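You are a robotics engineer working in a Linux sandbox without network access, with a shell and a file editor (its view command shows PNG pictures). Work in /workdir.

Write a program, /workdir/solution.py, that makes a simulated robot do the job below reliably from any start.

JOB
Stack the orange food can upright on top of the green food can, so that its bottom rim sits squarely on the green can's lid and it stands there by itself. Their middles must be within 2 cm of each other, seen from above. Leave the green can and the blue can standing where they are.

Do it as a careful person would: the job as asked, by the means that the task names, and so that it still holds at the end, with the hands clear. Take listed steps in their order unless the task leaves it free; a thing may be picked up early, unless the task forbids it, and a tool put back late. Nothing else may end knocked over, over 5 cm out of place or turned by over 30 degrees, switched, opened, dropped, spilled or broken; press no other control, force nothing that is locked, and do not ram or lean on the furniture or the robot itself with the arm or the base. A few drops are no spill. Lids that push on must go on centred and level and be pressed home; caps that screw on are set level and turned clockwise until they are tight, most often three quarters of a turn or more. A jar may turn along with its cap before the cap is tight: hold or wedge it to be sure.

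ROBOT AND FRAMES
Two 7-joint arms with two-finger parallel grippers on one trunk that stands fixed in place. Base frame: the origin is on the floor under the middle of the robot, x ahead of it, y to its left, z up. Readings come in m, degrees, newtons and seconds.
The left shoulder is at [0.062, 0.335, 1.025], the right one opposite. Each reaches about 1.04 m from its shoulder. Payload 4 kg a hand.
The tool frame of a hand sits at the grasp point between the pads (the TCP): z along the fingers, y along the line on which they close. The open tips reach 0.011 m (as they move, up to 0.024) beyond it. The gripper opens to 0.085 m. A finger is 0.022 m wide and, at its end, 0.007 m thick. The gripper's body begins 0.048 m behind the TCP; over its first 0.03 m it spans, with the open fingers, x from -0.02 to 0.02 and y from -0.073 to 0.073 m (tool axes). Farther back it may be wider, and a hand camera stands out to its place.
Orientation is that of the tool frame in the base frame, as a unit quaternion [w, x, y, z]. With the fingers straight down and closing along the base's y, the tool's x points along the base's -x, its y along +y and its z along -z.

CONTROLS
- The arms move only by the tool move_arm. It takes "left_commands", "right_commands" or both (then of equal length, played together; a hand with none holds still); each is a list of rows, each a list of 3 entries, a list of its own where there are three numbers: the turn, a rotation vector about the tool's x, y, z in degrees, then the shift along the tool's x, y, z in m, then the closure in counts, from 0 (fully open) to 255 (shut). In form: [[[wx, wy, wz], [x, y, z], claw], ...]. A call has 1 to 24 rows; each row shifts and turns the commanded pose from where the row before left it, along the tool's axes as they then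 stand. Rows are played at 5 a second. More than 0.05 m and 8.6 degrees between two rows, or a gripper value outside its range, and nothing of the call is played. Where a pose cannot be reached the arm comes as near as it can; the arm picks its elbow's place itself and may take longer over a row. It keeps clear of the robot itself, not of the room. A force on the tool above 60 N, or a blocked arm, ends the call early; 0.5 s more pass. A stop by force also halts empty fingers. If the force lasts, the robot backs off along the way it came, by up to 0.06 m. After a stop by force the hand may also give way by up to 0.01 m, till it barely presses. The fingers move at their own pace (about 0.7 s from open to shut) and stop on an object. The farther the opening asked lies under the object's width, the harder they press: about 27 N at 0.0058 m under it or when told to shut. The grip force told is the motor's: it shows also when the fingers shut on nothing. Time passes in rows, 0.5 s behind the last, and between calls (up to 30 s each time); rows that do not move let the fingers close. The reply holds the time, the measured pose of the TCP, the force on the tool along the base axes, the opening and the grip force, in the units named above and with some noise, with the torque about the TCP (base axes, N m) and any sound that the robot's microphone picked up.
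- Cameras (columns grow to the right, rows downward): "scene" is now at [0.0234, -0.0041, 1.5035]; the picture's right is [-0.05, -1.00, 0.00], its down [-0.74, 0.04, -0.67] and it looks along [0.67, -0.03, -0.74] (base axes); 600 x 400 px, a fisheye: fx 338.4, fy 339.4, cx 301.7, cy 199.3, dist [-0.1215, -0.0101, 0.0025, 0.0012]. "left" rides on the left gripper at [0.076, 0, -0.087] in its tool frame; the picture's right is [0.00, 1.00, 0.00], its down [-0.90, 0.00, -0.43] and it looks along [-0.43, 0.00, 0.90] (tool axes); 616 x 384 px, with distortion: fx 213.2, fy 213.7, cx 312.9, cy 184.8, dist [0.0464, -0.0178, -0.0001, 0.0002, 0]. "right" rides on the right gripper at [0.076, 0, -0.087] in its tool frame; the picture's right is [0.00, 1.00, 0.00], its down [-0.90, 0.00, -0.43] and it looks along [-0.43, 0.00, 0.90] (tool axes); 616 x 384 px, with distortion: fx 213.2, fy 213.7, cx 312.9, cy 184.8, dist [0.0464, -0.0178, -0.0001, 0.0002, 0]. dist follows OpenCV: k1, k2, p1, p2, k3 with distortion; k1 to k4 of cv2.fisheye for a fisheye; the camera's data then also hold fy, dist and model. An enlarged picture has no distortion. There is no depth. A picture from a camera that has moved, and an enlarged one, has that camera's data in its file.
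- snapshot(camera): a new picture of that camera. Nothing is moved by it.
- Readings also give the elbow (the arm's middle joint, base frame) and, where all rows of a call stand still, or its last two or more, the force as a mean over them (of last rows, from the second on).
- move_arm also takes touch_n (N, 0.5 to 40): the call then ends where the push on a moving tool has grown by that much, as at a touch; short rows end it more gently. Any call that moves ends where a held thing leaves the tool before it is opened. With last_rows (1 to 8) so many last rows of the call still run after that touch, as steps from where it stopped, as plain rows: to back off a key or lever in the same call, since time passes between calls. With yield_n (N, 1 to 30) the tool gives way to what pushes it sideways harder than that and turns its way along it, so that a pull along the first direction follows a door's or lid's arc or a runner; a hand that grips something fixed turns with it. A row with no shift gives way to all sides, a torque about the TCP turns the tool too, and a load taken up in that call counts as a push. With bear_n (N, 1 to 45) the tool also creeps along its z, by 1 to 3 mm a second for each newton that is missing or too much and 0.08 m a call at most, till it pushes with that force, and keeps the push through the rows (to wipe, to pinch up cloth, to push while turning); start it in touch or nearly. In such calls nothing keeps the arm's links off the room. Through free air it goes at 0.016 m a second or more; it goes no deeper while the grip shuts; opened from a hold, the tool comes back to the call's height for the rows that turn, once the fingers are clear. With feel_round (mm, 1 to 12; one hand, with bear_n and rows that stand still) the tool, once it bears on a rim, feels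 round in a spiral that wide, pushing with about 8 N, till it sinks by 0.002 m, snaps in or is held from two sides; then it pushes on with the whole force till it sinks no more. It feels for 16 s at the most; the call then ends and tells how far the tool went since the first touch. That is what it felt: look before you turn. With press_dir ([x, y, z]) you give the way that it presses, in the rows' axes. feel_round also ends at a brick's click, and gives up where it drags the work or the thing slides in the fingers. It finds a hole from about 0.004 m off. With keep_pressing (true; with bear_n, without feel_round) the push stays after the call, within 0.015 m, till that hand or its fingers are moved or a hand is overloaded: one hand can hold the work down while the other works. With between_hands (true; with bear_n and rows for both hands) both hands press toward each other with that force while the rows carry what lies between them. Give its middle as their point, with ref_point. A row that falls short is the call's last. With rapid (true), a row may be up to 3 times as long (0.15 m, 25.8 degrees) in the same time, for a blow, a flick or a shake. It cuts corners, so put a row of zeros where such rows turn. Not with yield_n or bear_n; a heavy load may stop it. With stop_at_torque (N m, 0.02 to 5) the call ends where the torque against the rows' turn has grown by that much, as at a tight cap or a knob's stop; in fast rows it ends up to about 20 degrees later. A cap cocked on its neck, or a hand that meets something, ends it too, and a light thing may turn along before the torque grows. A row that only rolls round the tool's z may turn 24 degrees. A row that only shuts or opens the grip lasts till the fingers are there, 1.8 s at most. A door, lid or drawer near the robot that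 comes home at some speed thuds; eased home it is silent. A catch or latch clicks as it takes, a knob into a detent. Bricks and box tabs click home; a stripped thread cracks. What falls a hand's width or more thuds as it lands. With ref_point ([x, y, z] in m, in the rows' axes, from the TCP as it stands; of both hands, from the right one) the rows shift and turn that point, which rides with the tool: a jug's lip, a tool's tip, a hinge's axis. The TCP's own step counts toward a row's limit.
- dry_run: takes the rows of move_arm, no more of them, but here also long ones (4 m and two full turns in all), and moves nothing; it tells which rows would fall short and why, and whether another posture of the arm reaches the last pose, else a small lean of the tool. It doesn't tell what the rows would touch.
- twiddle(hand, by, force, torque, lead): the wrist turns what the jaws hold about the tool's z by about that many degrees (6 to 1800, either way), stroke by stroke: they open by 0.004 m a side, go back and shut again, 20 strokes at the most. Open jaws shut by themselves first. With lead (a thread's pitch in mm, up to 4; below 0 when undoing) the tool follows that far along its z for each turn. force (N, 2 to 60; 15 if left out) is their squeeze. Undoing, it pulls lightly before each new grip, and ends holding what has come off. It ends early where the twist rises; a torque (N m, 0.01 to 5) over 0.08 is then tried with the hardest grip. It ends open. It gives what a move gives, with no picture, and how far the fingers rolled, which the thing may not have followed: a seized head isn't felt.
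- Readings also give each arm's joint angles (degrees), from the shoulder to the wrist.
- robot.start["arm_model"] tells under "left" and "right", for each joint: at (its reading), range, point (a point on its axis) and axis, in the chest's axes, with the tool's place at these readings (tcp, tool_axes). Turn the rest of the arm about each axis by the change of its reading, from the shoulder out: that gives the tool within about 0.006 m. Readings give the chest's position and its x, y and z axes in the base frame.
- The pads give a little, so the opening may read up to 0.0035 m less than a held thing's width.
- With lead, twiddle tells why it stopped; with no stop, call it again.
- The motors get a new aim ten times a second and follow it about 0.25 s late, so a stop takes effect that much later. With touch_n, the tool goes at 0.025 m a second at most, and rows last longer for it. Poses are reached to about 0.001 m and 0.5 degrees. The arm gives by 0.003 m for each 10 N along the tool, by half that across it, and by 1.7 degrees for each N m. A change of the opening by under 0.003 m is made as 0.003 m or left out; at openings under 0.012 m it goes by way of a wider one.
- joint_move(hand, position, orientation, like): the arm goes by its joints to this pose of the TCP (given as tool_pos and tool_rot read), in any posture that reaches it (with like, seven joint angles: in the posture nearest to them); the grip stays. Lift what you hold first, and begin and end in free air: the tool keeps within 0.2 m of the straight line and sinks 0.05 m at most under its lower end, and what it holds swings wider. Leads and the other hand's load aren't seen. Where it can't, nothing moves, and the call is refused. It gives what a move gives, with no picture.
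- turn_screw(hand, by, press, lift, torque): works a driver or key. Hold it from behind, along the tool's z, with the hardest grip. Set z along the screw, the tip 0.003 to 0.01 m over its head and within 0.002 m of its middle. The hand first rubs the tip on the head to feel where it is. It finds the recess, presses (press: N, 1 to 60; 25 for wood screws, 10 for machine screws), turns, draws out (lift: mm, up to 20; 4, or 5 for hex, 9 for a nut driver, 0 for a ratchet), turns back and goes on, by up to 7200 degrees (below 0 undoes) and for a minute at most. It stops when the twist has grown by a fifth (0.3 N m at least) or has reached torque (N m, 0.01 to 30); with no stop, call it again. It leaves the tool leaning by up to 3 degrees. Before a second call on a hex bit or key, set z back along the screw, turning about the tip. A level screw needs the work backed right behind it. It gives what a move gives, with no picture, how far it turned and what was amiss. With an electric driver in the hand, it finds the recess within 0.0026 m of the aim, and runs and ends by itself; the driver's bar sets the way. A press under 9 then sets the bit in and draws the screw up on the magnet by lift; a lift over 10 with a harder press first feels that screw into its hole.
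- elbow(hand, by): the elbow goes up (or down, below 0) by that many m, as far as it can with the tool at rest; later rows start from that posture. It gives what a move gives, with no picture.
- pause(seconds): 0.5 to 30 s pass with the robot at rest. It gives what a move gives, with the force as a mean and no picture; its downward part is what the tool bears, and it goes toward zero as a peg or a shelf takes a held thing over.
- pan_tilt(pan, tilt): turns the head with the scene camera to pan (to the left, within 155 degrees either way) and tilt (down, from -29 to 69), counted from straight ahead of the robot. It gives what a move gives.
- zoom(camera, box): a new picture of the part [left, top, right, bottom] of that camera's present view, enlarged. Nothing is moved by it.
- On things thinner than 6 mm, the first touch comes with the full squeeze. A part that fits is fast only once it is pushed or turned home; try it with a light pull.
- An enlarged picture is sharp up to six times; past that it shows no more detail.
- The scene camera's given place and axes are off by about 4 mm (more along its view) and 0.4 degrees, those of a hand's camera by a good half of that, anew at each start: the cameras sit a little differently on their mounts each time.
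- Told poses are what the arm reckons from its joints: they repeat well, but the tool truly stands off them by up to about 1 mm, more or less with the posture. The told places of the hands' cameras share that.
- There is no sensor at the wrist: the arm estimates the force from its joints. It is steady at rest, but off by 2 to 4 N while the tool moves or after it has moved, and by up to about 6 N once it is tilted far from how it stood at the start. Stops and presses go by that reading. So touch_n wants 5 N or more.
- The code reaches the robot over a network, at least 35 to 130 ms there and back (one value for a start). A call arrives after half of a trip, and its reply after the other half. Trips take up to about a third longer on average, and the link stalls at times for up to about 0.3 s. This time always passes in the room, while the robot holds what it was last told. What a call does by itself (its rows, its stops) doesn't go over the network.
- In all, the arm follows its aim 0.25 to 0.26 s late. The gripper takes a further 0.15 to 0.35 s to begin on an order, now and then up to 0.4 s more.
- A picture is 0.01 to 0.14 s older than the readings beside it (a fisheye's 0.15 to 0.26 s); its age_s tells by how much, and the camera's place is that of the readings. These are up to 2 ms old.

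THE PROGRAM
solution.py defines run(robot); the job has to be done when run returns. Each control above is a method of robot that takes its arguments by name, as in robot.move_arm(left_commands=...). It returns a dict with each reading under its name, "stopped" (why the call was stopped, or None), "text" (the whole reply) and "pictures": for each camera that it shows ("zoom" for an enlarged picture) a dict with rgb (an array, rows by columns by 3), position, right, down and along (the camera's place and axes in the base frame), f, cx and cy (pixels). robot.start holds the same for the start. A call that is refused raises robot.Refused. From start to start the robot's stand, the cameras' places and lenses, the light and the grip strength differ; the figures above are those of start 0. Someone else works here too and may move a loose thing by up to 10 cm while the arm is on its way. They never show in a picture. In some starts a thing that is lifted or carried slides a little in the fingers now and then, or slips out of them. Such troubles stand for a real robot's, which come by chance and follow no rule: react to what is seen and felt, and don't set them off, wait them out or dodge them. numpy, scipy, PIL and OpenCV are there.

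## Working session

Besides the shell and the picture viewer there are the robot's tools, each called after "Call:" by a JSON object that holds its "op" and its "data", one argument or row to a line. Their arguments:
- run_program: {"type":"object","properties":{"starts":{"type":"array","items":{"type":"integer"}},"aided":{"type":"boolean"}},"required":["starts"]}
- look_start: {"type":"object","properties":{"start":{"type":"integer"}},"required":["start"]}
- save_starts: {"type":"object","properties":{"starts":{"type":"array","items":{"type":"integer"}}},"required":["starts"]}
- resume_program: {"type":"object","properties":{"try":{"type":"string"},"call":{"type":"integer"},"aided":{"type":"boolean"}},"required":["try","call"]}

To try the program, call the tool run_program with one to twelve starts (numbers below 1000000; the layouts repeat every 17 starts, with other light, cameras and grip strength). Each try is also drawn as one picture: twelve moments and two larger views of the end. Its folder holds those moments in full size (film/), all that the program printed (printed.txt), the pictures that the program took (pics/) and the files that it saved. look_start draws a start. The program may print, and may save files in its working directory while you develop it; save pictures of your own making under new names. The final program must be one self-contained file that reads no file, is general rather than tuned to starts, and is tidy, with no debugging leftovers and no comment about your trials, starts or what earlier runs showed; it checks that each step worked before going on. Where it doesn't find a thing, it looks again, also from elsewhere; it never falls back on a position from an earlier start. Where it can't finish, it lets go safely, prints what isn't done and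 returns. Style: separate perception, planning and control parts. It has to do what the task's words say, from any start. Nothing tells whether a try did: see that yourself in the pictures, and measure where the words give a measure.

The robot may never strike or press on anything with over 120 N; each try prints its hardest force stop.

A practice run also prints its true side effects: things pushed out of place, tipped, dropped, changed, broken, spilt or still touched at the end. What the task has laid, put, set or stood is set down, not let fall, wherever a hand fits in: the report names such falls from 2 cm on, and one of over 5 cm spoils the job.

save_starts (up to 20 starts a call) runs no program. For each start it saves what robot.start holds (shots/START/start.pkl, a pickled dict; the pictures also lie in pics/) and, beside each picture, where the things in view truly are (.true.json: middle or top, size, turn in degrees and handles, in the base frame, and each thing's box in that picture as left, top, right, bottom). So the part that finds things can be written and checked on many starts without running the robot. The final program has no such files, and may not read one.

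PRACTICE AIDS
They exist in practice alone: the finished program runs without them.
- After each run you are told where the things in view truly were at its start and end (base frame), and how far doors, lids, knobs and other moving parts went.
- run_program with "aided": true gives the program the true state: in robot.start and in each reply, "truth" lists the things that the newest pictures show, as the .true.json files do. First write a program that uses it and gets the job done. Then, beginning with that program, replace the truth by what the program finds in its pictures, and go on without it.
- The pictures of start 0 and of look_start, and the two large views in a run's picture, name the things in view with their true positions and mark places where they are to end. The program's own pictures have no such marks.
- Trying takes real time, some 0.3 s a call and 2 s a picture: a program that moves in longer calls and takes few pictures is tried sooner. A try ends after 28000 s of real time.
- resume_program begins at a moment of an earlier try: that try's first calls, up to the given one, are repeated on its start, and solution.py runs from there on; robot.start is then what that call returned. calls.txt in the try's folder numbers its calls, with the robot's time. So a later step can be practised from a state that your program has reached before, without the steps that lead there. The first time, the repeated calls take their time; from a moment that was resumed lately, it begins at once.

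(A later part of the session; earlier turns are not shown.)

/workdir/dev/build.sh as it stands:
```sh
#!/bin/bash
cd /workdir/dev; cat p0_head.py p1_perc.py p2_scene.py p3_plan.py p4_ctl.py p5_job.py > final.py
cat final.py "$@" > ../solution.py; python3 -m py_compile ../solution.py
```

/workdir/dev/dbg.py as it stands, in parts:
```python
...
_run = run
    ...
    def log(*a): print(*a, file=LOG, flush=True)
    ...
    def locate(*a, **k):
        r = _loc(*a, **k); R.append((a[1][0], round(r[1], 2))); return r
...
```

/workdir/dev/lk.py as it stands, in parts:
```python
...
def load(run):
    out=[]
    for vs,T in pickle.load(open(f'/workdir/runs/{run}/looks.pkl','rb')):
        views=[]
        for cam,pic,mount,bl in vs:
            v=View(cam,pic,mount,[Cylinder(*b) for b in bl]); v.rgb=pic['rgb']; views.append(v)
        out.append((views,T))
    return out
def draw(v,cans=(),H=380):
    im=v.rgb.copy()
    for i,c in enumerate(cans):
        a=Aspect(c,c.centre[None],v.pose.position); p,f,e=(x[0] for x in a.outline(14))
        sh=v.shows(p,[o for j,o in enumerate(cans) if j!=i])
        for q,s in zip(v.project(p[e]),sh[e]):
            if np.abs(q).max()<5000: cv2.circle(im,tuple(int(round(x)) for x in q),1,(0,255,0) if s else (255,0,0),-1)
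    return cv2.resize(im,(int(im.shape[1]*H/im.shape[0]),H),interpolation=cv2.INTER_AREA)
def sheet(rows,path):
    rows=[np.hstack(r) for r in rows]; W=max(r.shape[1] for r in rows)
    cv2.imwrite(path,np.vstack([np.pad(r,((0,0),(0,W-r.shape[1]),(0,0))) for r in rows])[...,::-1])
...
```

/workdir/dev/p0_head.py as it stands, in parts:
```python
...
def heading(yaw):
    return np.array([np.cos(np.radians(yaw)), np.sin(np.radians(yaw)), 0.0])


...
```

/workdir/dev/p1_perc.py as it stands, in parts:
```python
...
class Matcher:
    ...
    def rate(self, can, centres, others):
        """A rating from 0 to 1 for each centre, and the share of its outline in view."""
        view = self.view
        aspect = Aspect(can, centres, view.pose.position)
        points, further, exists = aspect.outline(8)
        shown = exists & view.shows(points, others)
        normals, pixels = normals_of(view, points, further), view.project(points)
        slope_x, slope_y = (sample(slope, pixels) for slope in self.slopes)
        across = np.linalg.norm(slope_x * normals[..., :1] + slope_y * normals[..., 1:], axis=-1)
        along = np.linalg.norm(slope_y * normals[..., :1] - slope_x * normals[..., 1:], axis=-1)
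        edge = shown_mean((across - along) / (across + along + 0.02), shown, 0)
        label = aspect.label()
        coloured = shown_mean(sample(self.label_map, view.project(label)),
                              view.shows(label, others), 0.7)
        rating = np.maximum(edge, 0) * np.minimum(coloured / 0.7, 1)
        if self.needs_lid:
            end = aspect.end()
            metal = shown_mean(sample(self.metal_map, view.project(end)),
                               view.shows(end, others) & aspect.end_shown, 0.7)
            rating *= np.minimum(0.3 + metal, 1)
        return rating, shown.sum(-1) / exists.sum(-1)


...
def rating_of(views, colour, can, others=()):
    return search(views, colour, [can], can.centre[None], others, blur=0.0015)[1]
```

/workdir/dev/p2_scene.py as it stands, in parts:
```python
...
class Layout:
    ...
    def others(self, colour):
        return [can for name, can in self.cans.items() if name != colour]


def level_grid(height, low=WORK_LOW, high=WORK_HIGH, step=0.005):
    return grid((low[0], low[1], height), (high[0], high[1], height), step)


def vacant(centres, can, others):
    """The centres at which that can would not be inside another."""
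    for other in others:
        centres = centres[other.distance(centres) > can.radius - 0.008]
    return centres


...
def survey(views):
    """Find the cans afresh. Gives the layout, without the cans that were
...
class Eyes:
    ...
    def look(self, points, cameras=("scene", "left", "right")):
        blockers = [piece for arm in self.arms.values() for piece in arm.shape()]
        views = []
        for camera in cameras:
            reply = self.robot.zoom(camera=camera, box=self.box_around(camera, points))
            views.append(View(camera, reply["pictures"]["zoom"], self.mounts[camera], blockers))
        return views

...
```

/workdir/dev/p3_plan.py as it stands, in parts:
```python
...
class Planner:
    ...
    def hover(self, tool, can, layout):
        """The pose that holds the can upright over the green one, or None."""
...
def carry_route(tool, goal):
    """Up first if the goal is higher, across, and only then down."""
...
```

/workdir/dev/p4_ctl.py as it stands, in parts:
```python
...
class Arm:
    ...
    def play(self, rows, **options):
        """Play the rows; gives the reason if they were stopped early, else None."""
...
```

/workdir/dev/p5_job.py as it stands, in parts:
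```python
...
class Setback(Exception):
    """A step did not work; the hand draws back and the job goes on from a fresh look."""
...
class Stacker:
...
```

View /workdir/look.png

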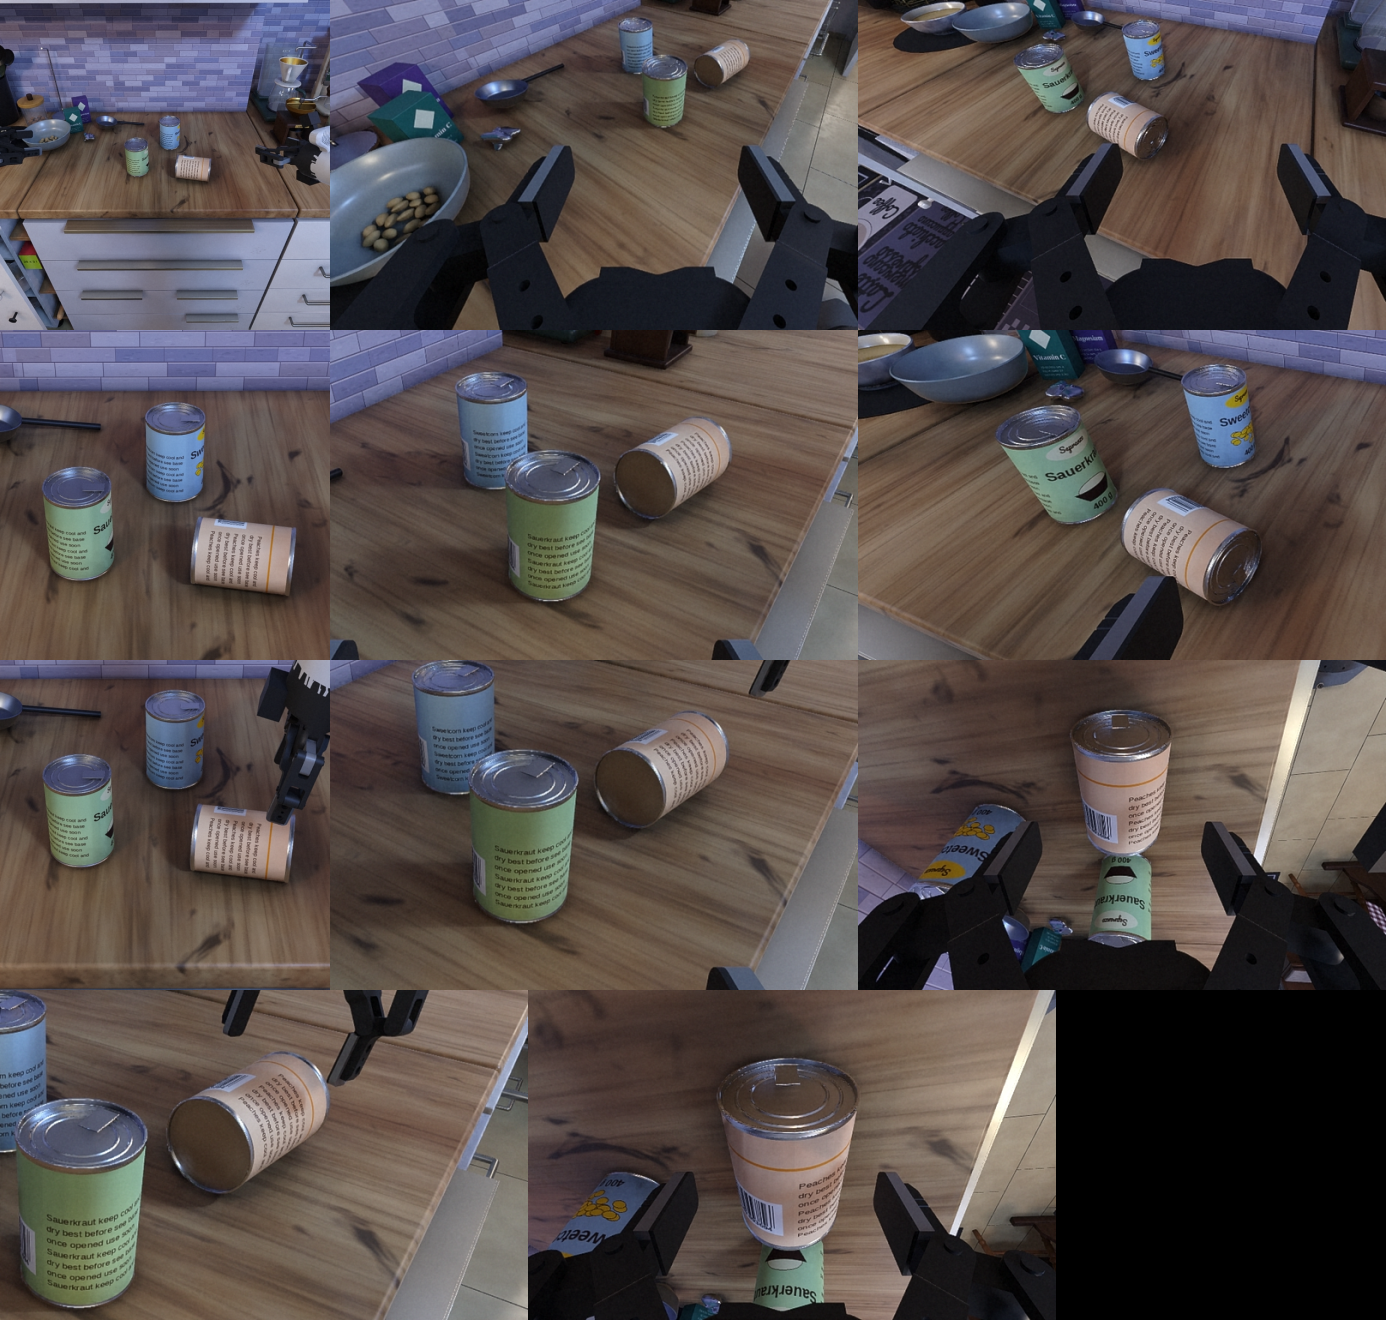

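```bash
cd /workdir/dev; python3 - <<'E'
s=open('p1_perc.py').read()
s=s.replace("""        if self.needs_lid:
            end = aspect.end()""","""        if self.needs_lid and not can.lying:     # a lying can's ends mirror the wood
            end = aspect.end()""")
open('p1_perc.py','w').write(s)
E
./build.sh dbg.py; cat > t6.py <<'E'
from lk import *
import time,glob
np.set_printoptions(precision=1,suppress=True)
for run,i in [('009_start8',6),('009_start8',0),('009_start2',0),('009_start3',0),('009_start4',0),('009_start5',0),('009_start6',0),('009_start7',0),('009_start9',0),('009_start14',0),('009_start16',0)]:
    views,T=load(run)[i]
    t=time.time(); lay,views=survey(views); t1=time.time()-t
    g=lay.cans['green']; others=list(lay.cans.values())
    o=lay.cans['orange']
    shapes=[replace(g,axis=heading(y)) for y in range(0,180,10)]
    c=vacant(level_grid(lay.counter+g.radius,step=0.007),g,others)
    c=c[np.linalg.norm(c-o.centre,axis=1)>0.1]
    t=time.time(); can,r=locate(views,'orange',shapes,c,others,tilting=True)
    print(run,i,'true',round(rating_of(views,'orange',o,lay.others('orange')),2),(o.centre-T['orange']['centre'])*1e3,'false lying',round(r,2),can.centre*1e3,can.axis,round(t1,1),round(time.time()-t,1),flush=True)
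E
OMP_NUM_THREADS=1 python3 t6.py
```

```text
009_start8 6 true 0.5 [ 2.1  1.2 -4.8] false lying 0.27 [ 910.1 -456.8  958.8] [ 1.   0.2 -0. ] 16.7 12.7
009_start8 0 true 0.52 [-0.9  2.6 -1.3] false lying 0.25 [ 910.3 -455.   960.3] [1.  0.2 0. ] 4.4 12.2
009_start2 0 true 0.53 [-2.3 -0.3  0.3] false lying 0.26 [ 901.6 -455.6  967.8] [1.  0.2 0. ] 4.2 11.3
009_start3 0 true 0.52 [-2.1 -0.3  0.7] false lying 0.19 [1019.1 -110.2  971.3] [ 0.2  1.  -0.1] 4.0 11.8
009_start4 0 true 0.51 [-1.3  1.3  0.3] false lying 0.24 [ 954.9 -455.8  965.1] [ 1.   0.2 -0. ] 4.4 12.3
009_start5 0 true 0.5 [-1.5  0.1  0.5] false lying 0.26 [ 911.1 -459.6  961. ] [1.  0.2 0. ] 4.2 12.5
009_start6 0 true 0.53 [-2.   0.3  0.8] false lying 0.29 [ 636.3 -447.6  968.9] [ 1. -0. -0.] 4.1 11.5
009_start7 0 true 0.54 [-1.8 -1.1 -0.2] false lying 0.25 [ 950.8 -452.9  967.4] [ 1.   0.2 -0. ] 4.2 11.8
009_start9 0 true 0.51 [-1.9  0.9  2.6] false lying 0.28 [ 631.8 -430.2  976. ] [1. 0. 0.] 3.9 11.0
009_start14 0 true 0.54 [-0.3  1.2 -1.2] false lying 0.26 [ 955.8 -454.2  965.2] [ 1.   0.2 -0. ] 3.7 11.0
009_start16 0 true 0.5 [-1.8 -1.8  1.6] false lying 0.26 [ 904.3 -452.5  969.3] [1.  0.2 0. ] 4.1 12.1
```

```bash
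cd /workdir/dev; cat > hA.py <<'E'


# ---------------- practice harness: open the fingers once during the carry
def prelude(robot, log):
    rng = np.random.default_rng(int(abs(robot.start['right_tool_pos'][1]) * 1e6) + 1)
    state = {'n': 0}
    orig = Stacker.bring_over_green
    def bog(s):
        if state['n'] < 1:
            state['n'] += 1
            goal = s.planner.hover(s.arm.pose, s.layout.cans['orange'], s.layout)
            rows = s.arm.rows(carry_route(s.arm.pose, goal))
            k = int(rng.integers(0, len(rows) - 4))
            for r in rows[k:]: r[2] = 10
            log('HARNESS open at row', k, 'of', len(rows)); print('harness drop', k, len(rows))
            s.arm.play(rows[:k + 8])
            robot.pause(seconds=0.5)
            raise Setback('harness drop')
        return orig(s)
    Stacker.bring_over_green = bog
    global ATTEMPTS
    ATTEMPTS = 6
    _run(robot)
E
./build.sh dbg.py hA.py
```

```text
(no output)
```

Call:
{"op": "run_program", "data": {
  "starts": [0,1,2,3,4,5,6,7],
  "aided": true
}}

```text
start 0: the program ran to its end; ended at 150 s after 98 calls; force stops 0; side effects: none; picture: runs/010_start0/film.png
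truly, at the start (base frame, m): peaches can middle [0.75, -0.14, 0.984], turned 0.0 degrees; sauerkraut can middle [0.78, 0.04, 0.984], turned 0.0 degrees
truly, at the end (base frame, m): peaches can middle [0.781, 0.041, 1.092], turned -72.0 degrees; sauerkraut can middle [0.78, 0.04, 0.984], turned 0.0 degrees; grey bowl middle [0.935, 0.397, 0.962], turned 0.0 degrees; foil ball middle [0.969, 0.252, 0.941], turned 3.0 degrees
truly, parts that move: drawer unit top drawer slides from 0 (shut) to 400 (open) mm: 0 at the start, 0 to 0 on the way, 0 at the end; drawer unit third drawer slides from 0 (shut) to 400 (open) mm: 0 at the start, 0 to 0 on the way, 0 at the end
Starting over: the orange can is no longer where it was.
harness drop 0 9
Starting over: harness drop.
Done: the orange can stands on the green one, 1 mm off its middle.

start 1: the program ran to its end; ended at 167 s after 135 calls; force stops 0; side effects: none; picture: runs/010_start1/film.png
truly, at the start (base frame, m): peaches can middle [0.75, -0.09, 0.984], turned 0.0 degrees; sauerkraut can middle [0.78, 0.09, 0.984], turned 0.0 degrees
truly, at the end (base frame, m): peaches can middle [0.78, 0.09, 1.092], turned -161.0 degrees; sauerkraut can middle [0.781, 0.092, 0.984], turned 0.0 degrees; grey bowl middle [0.935, 0.447, 0.962], turned 0.0 degrees; foil ball middle [0.969, 0.302, 0.941], turned 3.0 degrees
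truly, parts that move: drawer unit top drawer slides from 0 (shut) to 400 (open) mm: 0 at the start, 0 to 0 on the way, 0 at the end; drawer unit third drawer slides from 0 (shut) to 400 (open) mm: 0 at the start, 0 to 0 on the way, 0 at the end
harness drop 5 11
Starting over: harness drop.
Starting over: the can slipped out of the fingers.
Starting over: the can slipped out of the fingers.
Done: the orange can stands on the green one, 1 mm off its middle.

start 2: the program ran to its end; ended at 197 s after 170 calls; force stops 0; side effects: food can was dropped, not set down; picture: runs/010_start2/film.png
truly, at the start (base frame, m): peaches can middle [0.7, -0.09, 0.984], turned 0.0 degrees; sauerkraut can middle [0.73, 0.09, 0.984], turned 0.0 degrees
truly, at the end (base frame, m): peaches can middle [0.705, -0.005, 0.984], turned -5.0 degrees; sauerkraut can middle [0.73, 0.09, 0.984], turned 0.0 degrees; grey bowl middle [0.885, 0.447, 0.962], turned 0.0 degrees; foil ball middle [0.919, 0.302, 0.941], turned 3.0 degrees; sweetcorn can middle [0.88, -0.02, 0.984], turned 0.0 degrees; vitamin c box middle [0.985, 0.375, 0.98], turned -65.0 degrees
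truly, parts that move: drawer unit top drawer slides from 0 (shut) to 400 (open) mm: 0 at the start, 0 to 0 on the way, 0 at the end; coffee mill crank turns from 0 (shut) to 360 (open) degrees: -0 at the start, -0 to -0 on the way, -0 at the end; drawer unit third drawer slides from 0 (shut) to 400 (open) mm: 0 at the start, 0 to 0 on the way, 0 at the end
Starting over: the can slipped out of the fingers.
Starting over: the orange can is no longer where it was.
Starting over: the can slipped out of the fingers.
harness drop 5 14
Starting over: harness drop.
Starting over: the can slipped out of the fingers.
Starting over: the can slipped out of the fingers.
Not done: the orange can is not known to stand on the green one; the stack did not stand after 6 attempts.

start 3: the program ran to its end; ended at 104 s after 80 calls; force stops 0; side effects: none; picture: runs/010_start3/film.png
truly, at the start (base frame, m): peaches can middle [0.75, -0.14, 0.984], turned 0.0 degrees; sauerkraut can middle [0.78, 0.04, 0.984], turned 0.0 degrees
truly, at the end (base frame, m): peaches can middle [0.781, 0.041, 1.092], turned 5.0 degrees; sauerkraut can middle [0.78, 0.04, 0.984], turned 0.0 degrees; grey bowl middle [0.935, 0.397, 0.962], turned 0.0 degrees; foil ball middle [0.969, 0.252, 0.941], turned 3.0 degrees
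truly, parts that move: drawer unit top drawer slides from 0 (shut) to 400 (open) mm: 0 at the start, 0 to 0 on the way, 0 at the end
harness drop 0 11
Starting over: harness drop.
Done: the orange can stands on the green one, 2 mm off its middle.

start 4: the program ran to its end; ended at 103 s after 80 calls; force stops 0; side effects: none; picture: runs/010_start4/film.png
truly, at the start (base frame, m): peaches can middle [0.75, -0.09, 0.984], turned 0.0 degrees; sauerkraut can middle [0.78, 0.09, 0.984], turned 0.0 degrees
truly, at the end (base frame, m): peaches can middle [0.781, 0.101, 1.092], turned 10.0 degrees; sauerkraut can middle [0.781, 0.102, 0.984], turned 0.0 degrees; grey bowl middle [0.935, 0.447, 0.962], turned 0.0 degrees; foil ball middle [0.969, 0.302, 0.941], turned 3.0 degrees
truly, parts that move: drawer unit top drawer slides from 0 (shut) to 400 (open) mm: 0 at the start, 0 to 0 on the way, 0 at the end; drawer unit third drawer slides from 0 (shut) to 400 (open) mm: 0 at the start, 0 to 0 on the way, 0 at the end
harness drop 4 11
Starting over: harness drop.
Done: the orange can stands on the green one, 0 mm off its middle.

start 5: the program ran to its end; ended at 123 s after 100 calls; force stops 0; side effects: none; picture: runs/010_start5/film.png
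truly, at the start (base frame, m): peaches can middle [0.7, -0.09, 0.984], turned 0.0 degrees; sauerkraut can middle [0.73, 0.09, 0.984], turned 0.0 degrees
truly, at the end (base frame, m): peaches can middle [0.729, 0.089, 1.092], turned -1.0 degrees; sauerkraut can middle [0.73, 0.09, 0.984], turned 0.0 degrees; grey bowl middle [0.885, 0.447, 0.962], turned 0.0 degrees; foil ball middle [0.919, 0.302, 0.941], turned 3.0 degrees; sweetcorn can middle [0.88, -0.02, 0.984], turned 0.0 degrees; vitamin c box middle [0.985, 0.375, 0.98], turned -65.0 degrees
truly, parts that move: drawer unit top drawer slides from 0 (shut) to 400 (open) mm: 0 at the start, 0 to 0 on the way, 0 at the end; coffee mill crank turns from 0 (shut) to 360 (open) degrees: -0 at the start, -0 to -0 on the way, -0 at the end; drawer unit third drawer slides from 0 (shut) to 400 (open) mm: 0 at the start, 0 to 0 on the way, 0 at the end
Starting over: the orange can is no longer where it was.
harness drop 5 13
Starting over: harness drop.
Done: the orange can stands on the green one, 1 mm off its middle.

start 6: the program ran to its end; ended at 76 s after 42 calls; force stops 0; side effects: food can tipped; food can was dropped, not set down; picture: runs/010_start6/film.png
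truly, at the start (base frame, m): peaches can middle [0.75, -0.14, 0.984], turned 0.0 degrees; sauerkraut can middle [0.78, 0.04, 0.984], turned 0.0 degrees
truly, at the end (base frame, m): peaches can middle [0.706, 0.015, 0.967], turned 30.0 degrees; sauerkraut can middle [0.78, 0.04, 0.984], turned 0.0 degrees; grey bowl middle [0.935, 0.397, 0.962], turned 0.0 degrees; foil ball middle [0.969, 0.252, 0.941], turned 3.0 degrees
truly, parts that move: drawer unit top drawer slides from 0 (shut) to 400 (open) mm: 0 at the start, 0 to 0 on the way, 0 at the end
harness drop 3 11
Starting over: harness drop.
Not done: the orange can is not known to stand on the green one; the hand has no clear way to the orange can.

start 7: the program ran to its end; ended at 161 s after 123 calls; force stops 0; side effects: food can was dropped, not set down; picture: runs/010_start7/film.png
truly, at the start (base frame, m): peaches can middle [0.75, -0.09, 0.984], turned 0.0 degrees; sauerkraut can middle [0.78, 0.09, 0.984], turned 0.0 degrees
truly, at the end (base frame, m): peaches can middle [0.809, 0.022, 0.984], turned 4.0 degrees; sauerkraut can middle [0.78, 0.09, 0.984], turned 0.0 degrees; grey bowl middle [0.935, 0.447, 0.962], turned 0.0 degrees; foil ball middle [0.969, 0.302, 0.941], turned 3.0 degrees
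truly, parts that move: drawer unit top drawer slides from 0 (shut) to 400 (open) mm: 0 at the start, 0 to 0 on the way, 0 at the end; drawer unit third drawer slides from 0 (shut) to 400 (open) mm: 0 at the start, 0 to 0 on the way, 0 at the end
Starting over: the can slipped out of the fingers.
Starting over: the can slipped out of the fingers.
Starting over: the can slipped out of the fingers.
harness drop 1 9
Starting over: harness drop.
Not done: the orange can is not known to stand on the green one; the hand has no clear way to the orange can.
```

```bash
cd /workdir/dev; for r in 0 1 6 7; do echo == $r; grep -A9 HARN ../runs/010_start$r/log.txt | cut -c1-200 | head -12; done; python3 - <<'E'
from lk import *
rows=[]
for r in (6,7):
    L=load(f'010_start{r}'); rows.append([draw(v,H=330) for v in L[-1][0]])
sheet(rows,'/workdir/look.png')
E
```

```text
== 0
HARNESS open at row 0 of 9
  move_arm 69.8  [0.7767, 0.0368, 1.1355] [2.5, -1.0, -1.8] 0.0821 0.1 [ 27.  35.  11.  84.  56. -25. -54.] [0.642, -0.019, 0.967] 90
  move_arm 72.3  [0.7765, 0.0363, 1.1352] [2.2, -0.7, -1.8] 0.0847 0.1 [ 27.  35.  11.  85.  56. -25. -54.] [0.642, -0.019, 0.967] 90
  move_arm 75.2  [0.7006, -0.0222, 1.1614] [1.2, 0.4, -1.7] 0.0847 0.1 [ 27.  22.  14. 101.  55. -30. -50.] [0.642, -0.019, 0.967] 90
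  move_arm 79.2  [0.5588, -0.2709, 1.1502] [1.8, 0.7, -2.2] 0.0847 0.0 [ 14.  -4.  23. 131.  64. -30. -48.] [0.642, -0.019, 0.967] 90
survey_from 11 [('b', 0.53), ('o', 0.12), ('o', 0.54), ('g', 0.64), ('b', 0.63), ('o', 0.61)] g:[0.6 3.6 1.7] t0 b:[2.  2.7 1.9] t0 o:[ 0.7  1.9 -1. ] t91
  move_arm 109.3  [0.6076, -0.0138, 1.0667] [0.4, -0.3, -1.7] 0.0847 0.1 [ 48.  40.  24.  49.   0.  82. 102.] [0.642, -0.019, 0.967] 90
  move_arm 110.9  [0.6113, 0.0071, 1.06] [-0.1, -0.4, -1.7] 0.0847 0.1 [ 45.  48.  21.  33.  -0.  95. 111.] [0.642, -0.019, 0.967] 90
check_unmoved 12 [('g', 0.62), ('o', 0.59)] g:[-0.5  1.3  0.5] t0 b:[2.  2.7 1.9] t0 o:[-2.   0.9 -1.3] t90
  move_arm 113.5  [0.6183, -0.0008, 1.0245] [-0.3, 0.2, 0.2] 0.0847 0.1 [ 44.  48.  20.  41.  -1.  88. 112.] [0.642, -0.019, 0.967] 90
== 1
HARNESS open at row 5 of 11
  move_arm 48.7  [0.7785, 0.0907, 1.1341] [-4.0, 2.1, 3.0] 0.0816 0.0 [ 39.  38.  16.  81.  28. -15. -36.] [0.759, -0.051, 0.984] 0
  move_arm 52.5  [0.7497, -0.0894, 1.134] [-3.4, 2.3, 1.7] 0.0 21.1 [ 20.  27.  12. 100.  47. -31. -43.] [0.759, -0.051, 0.984] 0
put_back 5 [] g:[-0.6 -0.6  2. ] t0 b:[2.4 2.2 1. ] t0 o:[ -5.4 -38.8 136.4] t0
  move_arm 54.3  [0.7495, -0.0896, 1.1339] [-3.4, 2.2, 1.7] 0.0853 0.1 [ 20.  27.  12. 100.  47. -31. -43.] [0.759, -0.051, 0.984] 0
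  move_arm 57.1  [0.6664, -0.1382, 1.1592] [-3.6, -0.1, 1.3] 0.0853 0.1 [ 16.  14.  12. 114.  52. -34. -43.] [0.759, -0.051, 0.984] 0
  move_arm 59.8  [0.5596, -0.2707, 1.1487] [-3.5, 1.6, 1.7] 0.0853 0.1 [  7.  -3.  17. 130.  64. -30. -49.] [0.759, -0.051, 0.984] 0
survey_from 7 [('b', 0.51), ('o', 0.5), ('g', 0.66), ('b', 0.66), ('o', 0.58)] g:[0.3 1.  1.1] t0 b:[2.5 2.2 1.2] t0 o:[2.  0.8 1.5] t0
  move_arm 70.9  [0.6374, -0.124, 1.0366] [-3.3, 1.8, 1.8] 0.0853 0.0 [ 19.  27.  13. 128.  30. -55. -18.] [0.759, -0.051, 0.984] 0
check_unmoved 8 [('g', 0.66), ('o', 0.57)] g:[0.4 0.7 1.5] t0 b:[2.5 2.2 1.2] t0 o:[2.1 0.4 2. ] t0
== 6
HARNESS open at row 3 of 11
  move_arm 49.4  [0.7793, 0.04, 1.1333] [-0.9, 2.7, -3.9] 0.0818 0.2 [ 34.  35.  17.  86.  42. -22. -46.] [0.706, 0.015, 0.967] 90
  move_arm 51.9  [0.7794, 0.0395, 1.1337] [-0.9, 2.7, -3.8] 0.0851 0.0 [ 34.  35.  17.  86.  42. -22. -46.] [0.706, 0.015, 0.967] 90
  move_arm 54.7  [0.6981, -0.013, 1.1597] [0.6, 2.5, -4.1] 0.0851 0.1 [ 36.  22.  19. 103.  39. -25. -40.] [0.706, 0.015, 0.967] 90
  move_arm 58.7  [0.5602, -0.2694, 1.1505] [0.3, 1.4, -3.8] 0.0851 0.1 [ 20.  -4.  29. 130.  65. -29. -50.] [0.706, 0.015, 0.967] 90
survey_from 7 [('b', 0.55), ('o', 0.18), ('o', 0.49), ('g', 0.62), ('b', 0.65), ('o', 0.57)] g:[-0.8 -0.4  0.5] t0 b:[-1.6  0.   1.1] t0 o:[-0.6 -0.3 -0.2] t90
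choose_pick RAISED Stuck('the hand has no clear way to the orange can')
== 7
HARNESS open at row 1 of 9
  move_arm 144.1  [0.7781, 0.0879, 1.1313] [0.2, -2.4, -0.1] 0.0826 0.0 [ 35.  37.   9.  81.  16. -14. -20.] [0.809, 0.022, 0.984] 0
  move_arm 147.4  [0.7779, 0.088, 1.1317] [-0.3, -1.5, 0.9] 0.0851 0.0 [ 35.  37.   9.  81.  16. -14. -20.] [0.809, 0.022, 0.984] 0
  move_arm 150.2  [0.6952, 0.0386, 1.157] [1.2, -0.4, 0.4] 0.0851 0.1 [ 39.  24.  13.  99.  15. -19. -18.] [0.809, 0.022, 0.984] 0
  move_arm 154.7  [0.56, -0.2696, 1.1495] [-0.3, -1.6, 0.0] 0.0851 0.2 [  8.  -3.  18. 130.  65. -31. -50.] [0.809, 0.022, 0.984] 0
survey_from 22 [('b', 0.48), ('o', 0.51), ('g', 0.63), ('b', 0.64), ('o', 0.61)] g:[-1.2 -1.3  1.8] t0 b:[-1.8 -1.5  2. ] t0 o:[-1.1 -0.9  1.7] t0
choose_pick RAISED Stuck('the hand has no clear way to the orange can')
```

View /workdir/look.png

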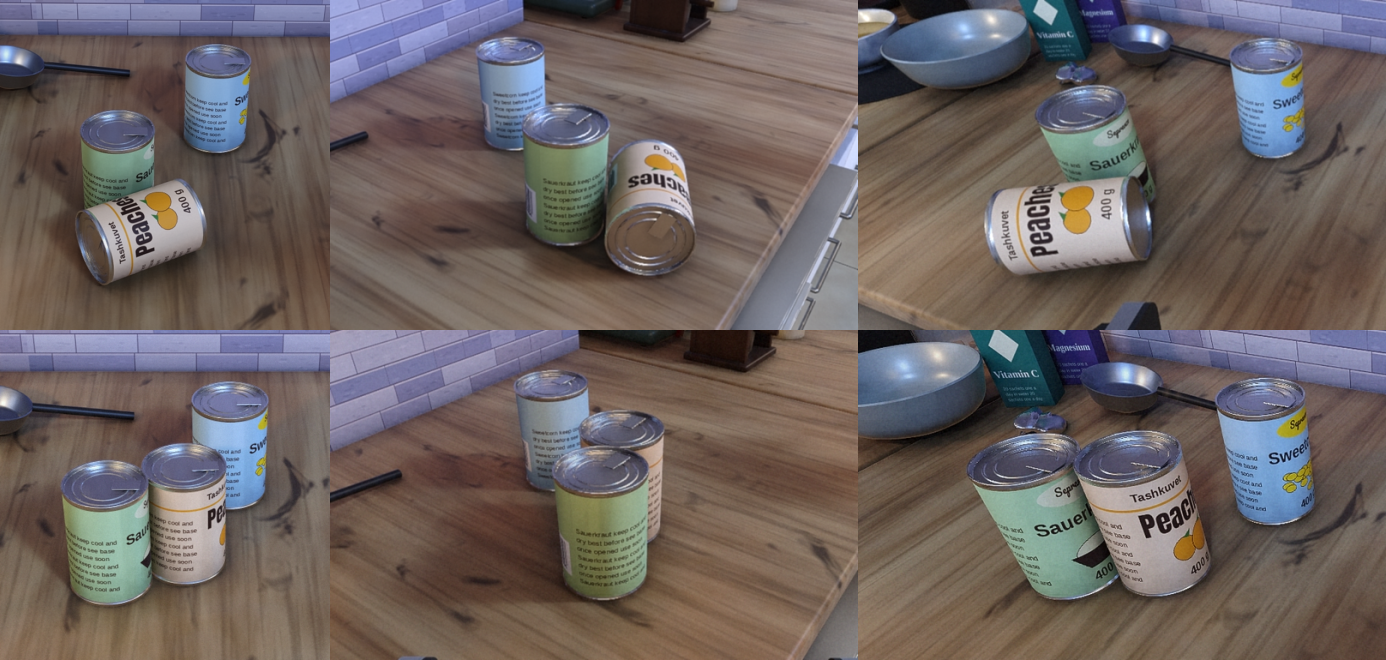

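```bash
cd /workdir/dev; cat > slide.py <<'E'
import re,glob,sys,numpy as np
for f in sorted(glob.glob(sys.argv[1])):
    out=[];ref=None
    for l in open(f):
        m=re.match(r'\s+move_arm ([\d.]+) (.*?)\[([^\]]*)\] \[[^\]]*\] ([\d.]+) ([\d.]+) \[[^\]]*\] \[([^\]]*)\] (\S+)',l)
        if not m: continue
        p=np.array(eval(m[3])); c=np.array(eval(m[6])); w=float(m[4]); F=float(m[5])
        if 'left the tool' in m[2]: out.append(f'OUT({m[2][4:6]},t{m[7]})'); ref=None; continue
        if F>10 and w>0.06:
            if ref is None: ref=c-p; out.append(f'|F{F:.0f}')
            else: out.append('%d'%round(1e3*(c-p-ref)[2])+('' if abs(float(m[7]))<3 else f't{m[7]}'))
        else: ref=None
    print(f.split('/')[-2],' '.join(out))
E
python3 slide.py '/workdir/runs/0[01][089]_start*/log.txt'; cat t5.py kin.py
```

```text
008_start0 |F27 OUT(8 ,t0) |F27 0 0 0
008_start1 |F28 1 0 0
009_start10 |F34 0 0 0 0
009_start11 |F25 0 0 0
009_start14 |F27 0 -1 0 0
009_start16 |F25 0 0 0
009_start2 |F42 0 OUT(7 ,t0) |F42 OUT(7 ,t0) |F42 OUT(8 ,t0) |F41 0 0 0
009_start3 |F33 0 1 0 0
009_start4 |F28 0 0 0
009_start5 |F21 0 OUT(4 ,t0) |F22 OUT(8 ,t0) |F22 -6t3 -7 -7
009_start6 |F41 0 0 0
009_start7 |F30 0 1 0
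009_start8 |F26 0 OUT(9 ,t90)
009_start9 |F40 0 -1 0
010_start0 |F26 0 |F27 -14t9 -14 -14 -18
010_start1 |F29 0 |F29 OUT(8 ,t0) |F28 OUT(8 ,t0) |F28 1 0 0
010_start2 |F42 OUT(7 ,t0) |F41 OUT(6 ,t0) |F41 0 |F42 OUT(8 ,t0) |F41 OUT(6 ,t0)
010_start3 |F33 0 |F33 0 0 0
010_start4 |F29 0 |F29 0 0 0
010_start5 |F22 0 |F22 1 0 0
010_start6 |F41 0
010_start7 |F30 OUT(8 ,t0) |F29 OUT(8 ,t0) |F29 OUT(8 ,t0) |F30 1
import time,pickle
from final import *
np.set_printoptions(precision=3,suppress=True,linewidth=190)
class R: start=pickle.load(open('../shots/0/start.pkl','rb'))
P=Planner(*Arm(R,'right').dimensions()); print(P.shoulder,P.arm_length,P.hand_length)
tool=STATIONS[0][1]['right']; print([round(P.strain([s[1]['right']]),2) for s in STATIONS])
C=lambda x,y,z=.984,a=UP: replace(USUAL_CAN,centre=np.array([x,y,z]),axis=a)
def show(o,g=(.78,.09),b=(.93,-.02)):
    L=Layout({'orange':o,'green':C(*g),'blue':C(*b)},.93); t=time.time(); p=P.picks(tool,L)
    if not p: return print(o.centre,o.axis,'NONE',round(time.time()-t,1))
    z=p[0].grasp.axes[:,2]; z2=p[0].lift[-1].axes[:,2]
    print(o.centre,o.axis,len(p),round(p[0].cost),'yaw',round(np.degrees(np.arctan2(z[1],z[0]))),'pitch',round(angle_between(z,UP)-90),'->',round(angle_between(z2,UP)-90),len(p[0].transit),len(p[0].lift),round(time.time()-t,1))
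if __name__=='__main__':
    for o in((.75,-.09),(.7,-.09),(.62,-.12),(.61,-.05),(.75,0.0),(.84,-.1),(.75,-.24),(.68,.03)): show(C(*o))
    show(C(.78,.08,1.092)); show(C(.75,-.09,a=-UP))
    for yaw in range(0,360,45): show(C(.75,-.12,.967,heading(yaw)))
import pickle, numpy as np
from scipy.spatial.transform import Rotation as Rot
from scipy.optimize import least_squares
def load(s): return pickle.load(open(f'/workdir/shots/{s}/start.pkl','rb'))
class Arm:
    def __init__(s, st, side):
        m=st['arm_model'][side]; s.at=np.array(m['at']); s.rng=np.array(m['range'])
        s.c=np.array(st['chest position'])
        s.pt=np.array(m['point'])+s.c; s.ax=np.array(m['axis']); s.ax/=np.linalg.norm(s.ax,axis=1)[:,None]
        s.tcp=np.array(m['tcp'])+s.c; s.R=np.array(m['tool_axes']).T
    def fk(s,q):
        R=np.eye(3); t=np.zeros(3); pts=[]
        for i in range(7):
            pts.append(R@s.pt[i]+t)
            Ri=Rot.from_rotvec(s.ax[i]*np.radians(q[i]-s.at[i])).as_matrix()
            t=t+R@(s.pt[i]-Ri@s.pt[i]); R=R@Ri
        return R@s.tcp+t, R@s.R, np.array(pts)
    def ik(s,p,R,q0,w=1e-4):
        def f(q):
            a,b,_=s.fk(q)
            return np.r_[a-p,0.3*Rot.from_matrix(b@R.T).as_rotvec(),w*np.radians(q-q0)]
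        r=least_squares(f,np.clip(q0,s.rng[:,0]+1,s.rng[:,1]-1),bounds=(s.rng[:,0],s.rng[:,1]))
        return r.x,np.linalg.norm(r.fun[:6])
def toolR(yaw,pitch,up=True):
    y,p=np.radians([yaw,pitch])
    z=np.array([np.cos(y)*np.cos(p),np.sin(y)*np.cos(p),-np.sin(p)])
    x=np.array([np.cos(y)*np.sin(p),np.sin(y)*np.sin(p),np.cos(p)])
    if not up: x=-x
    return np.c_[x,np.cross(z,x),z]
if __name__=='__main__':
    np.set_printoptions(precision=3,suppress=True,linewidth=150)
    st=load(0); A=Arm(st,'right')
    q0=A.at.copy(); q0[6]-=180
    for pitch in (0,15,30,45,60,90):
        for name,p in (('look',(0.55,-0.2,1.15)),('pick',(0.75,-0.14,1.0)),('place',(0.78,0.09,1.13)),('far',(0.86,0.15,1.13))):
            yaw=np.degrees(np.arctan2(p[1]+0.335,p[0]-0.06))
            q,e=A.ik(np.array(p),toolR(yaw,pitch),q0)
            pts=A.fk(q)[2]
            print(pitch,name,round(yaw),q.round(0),round(e,4),pts[3],pts[5])
```

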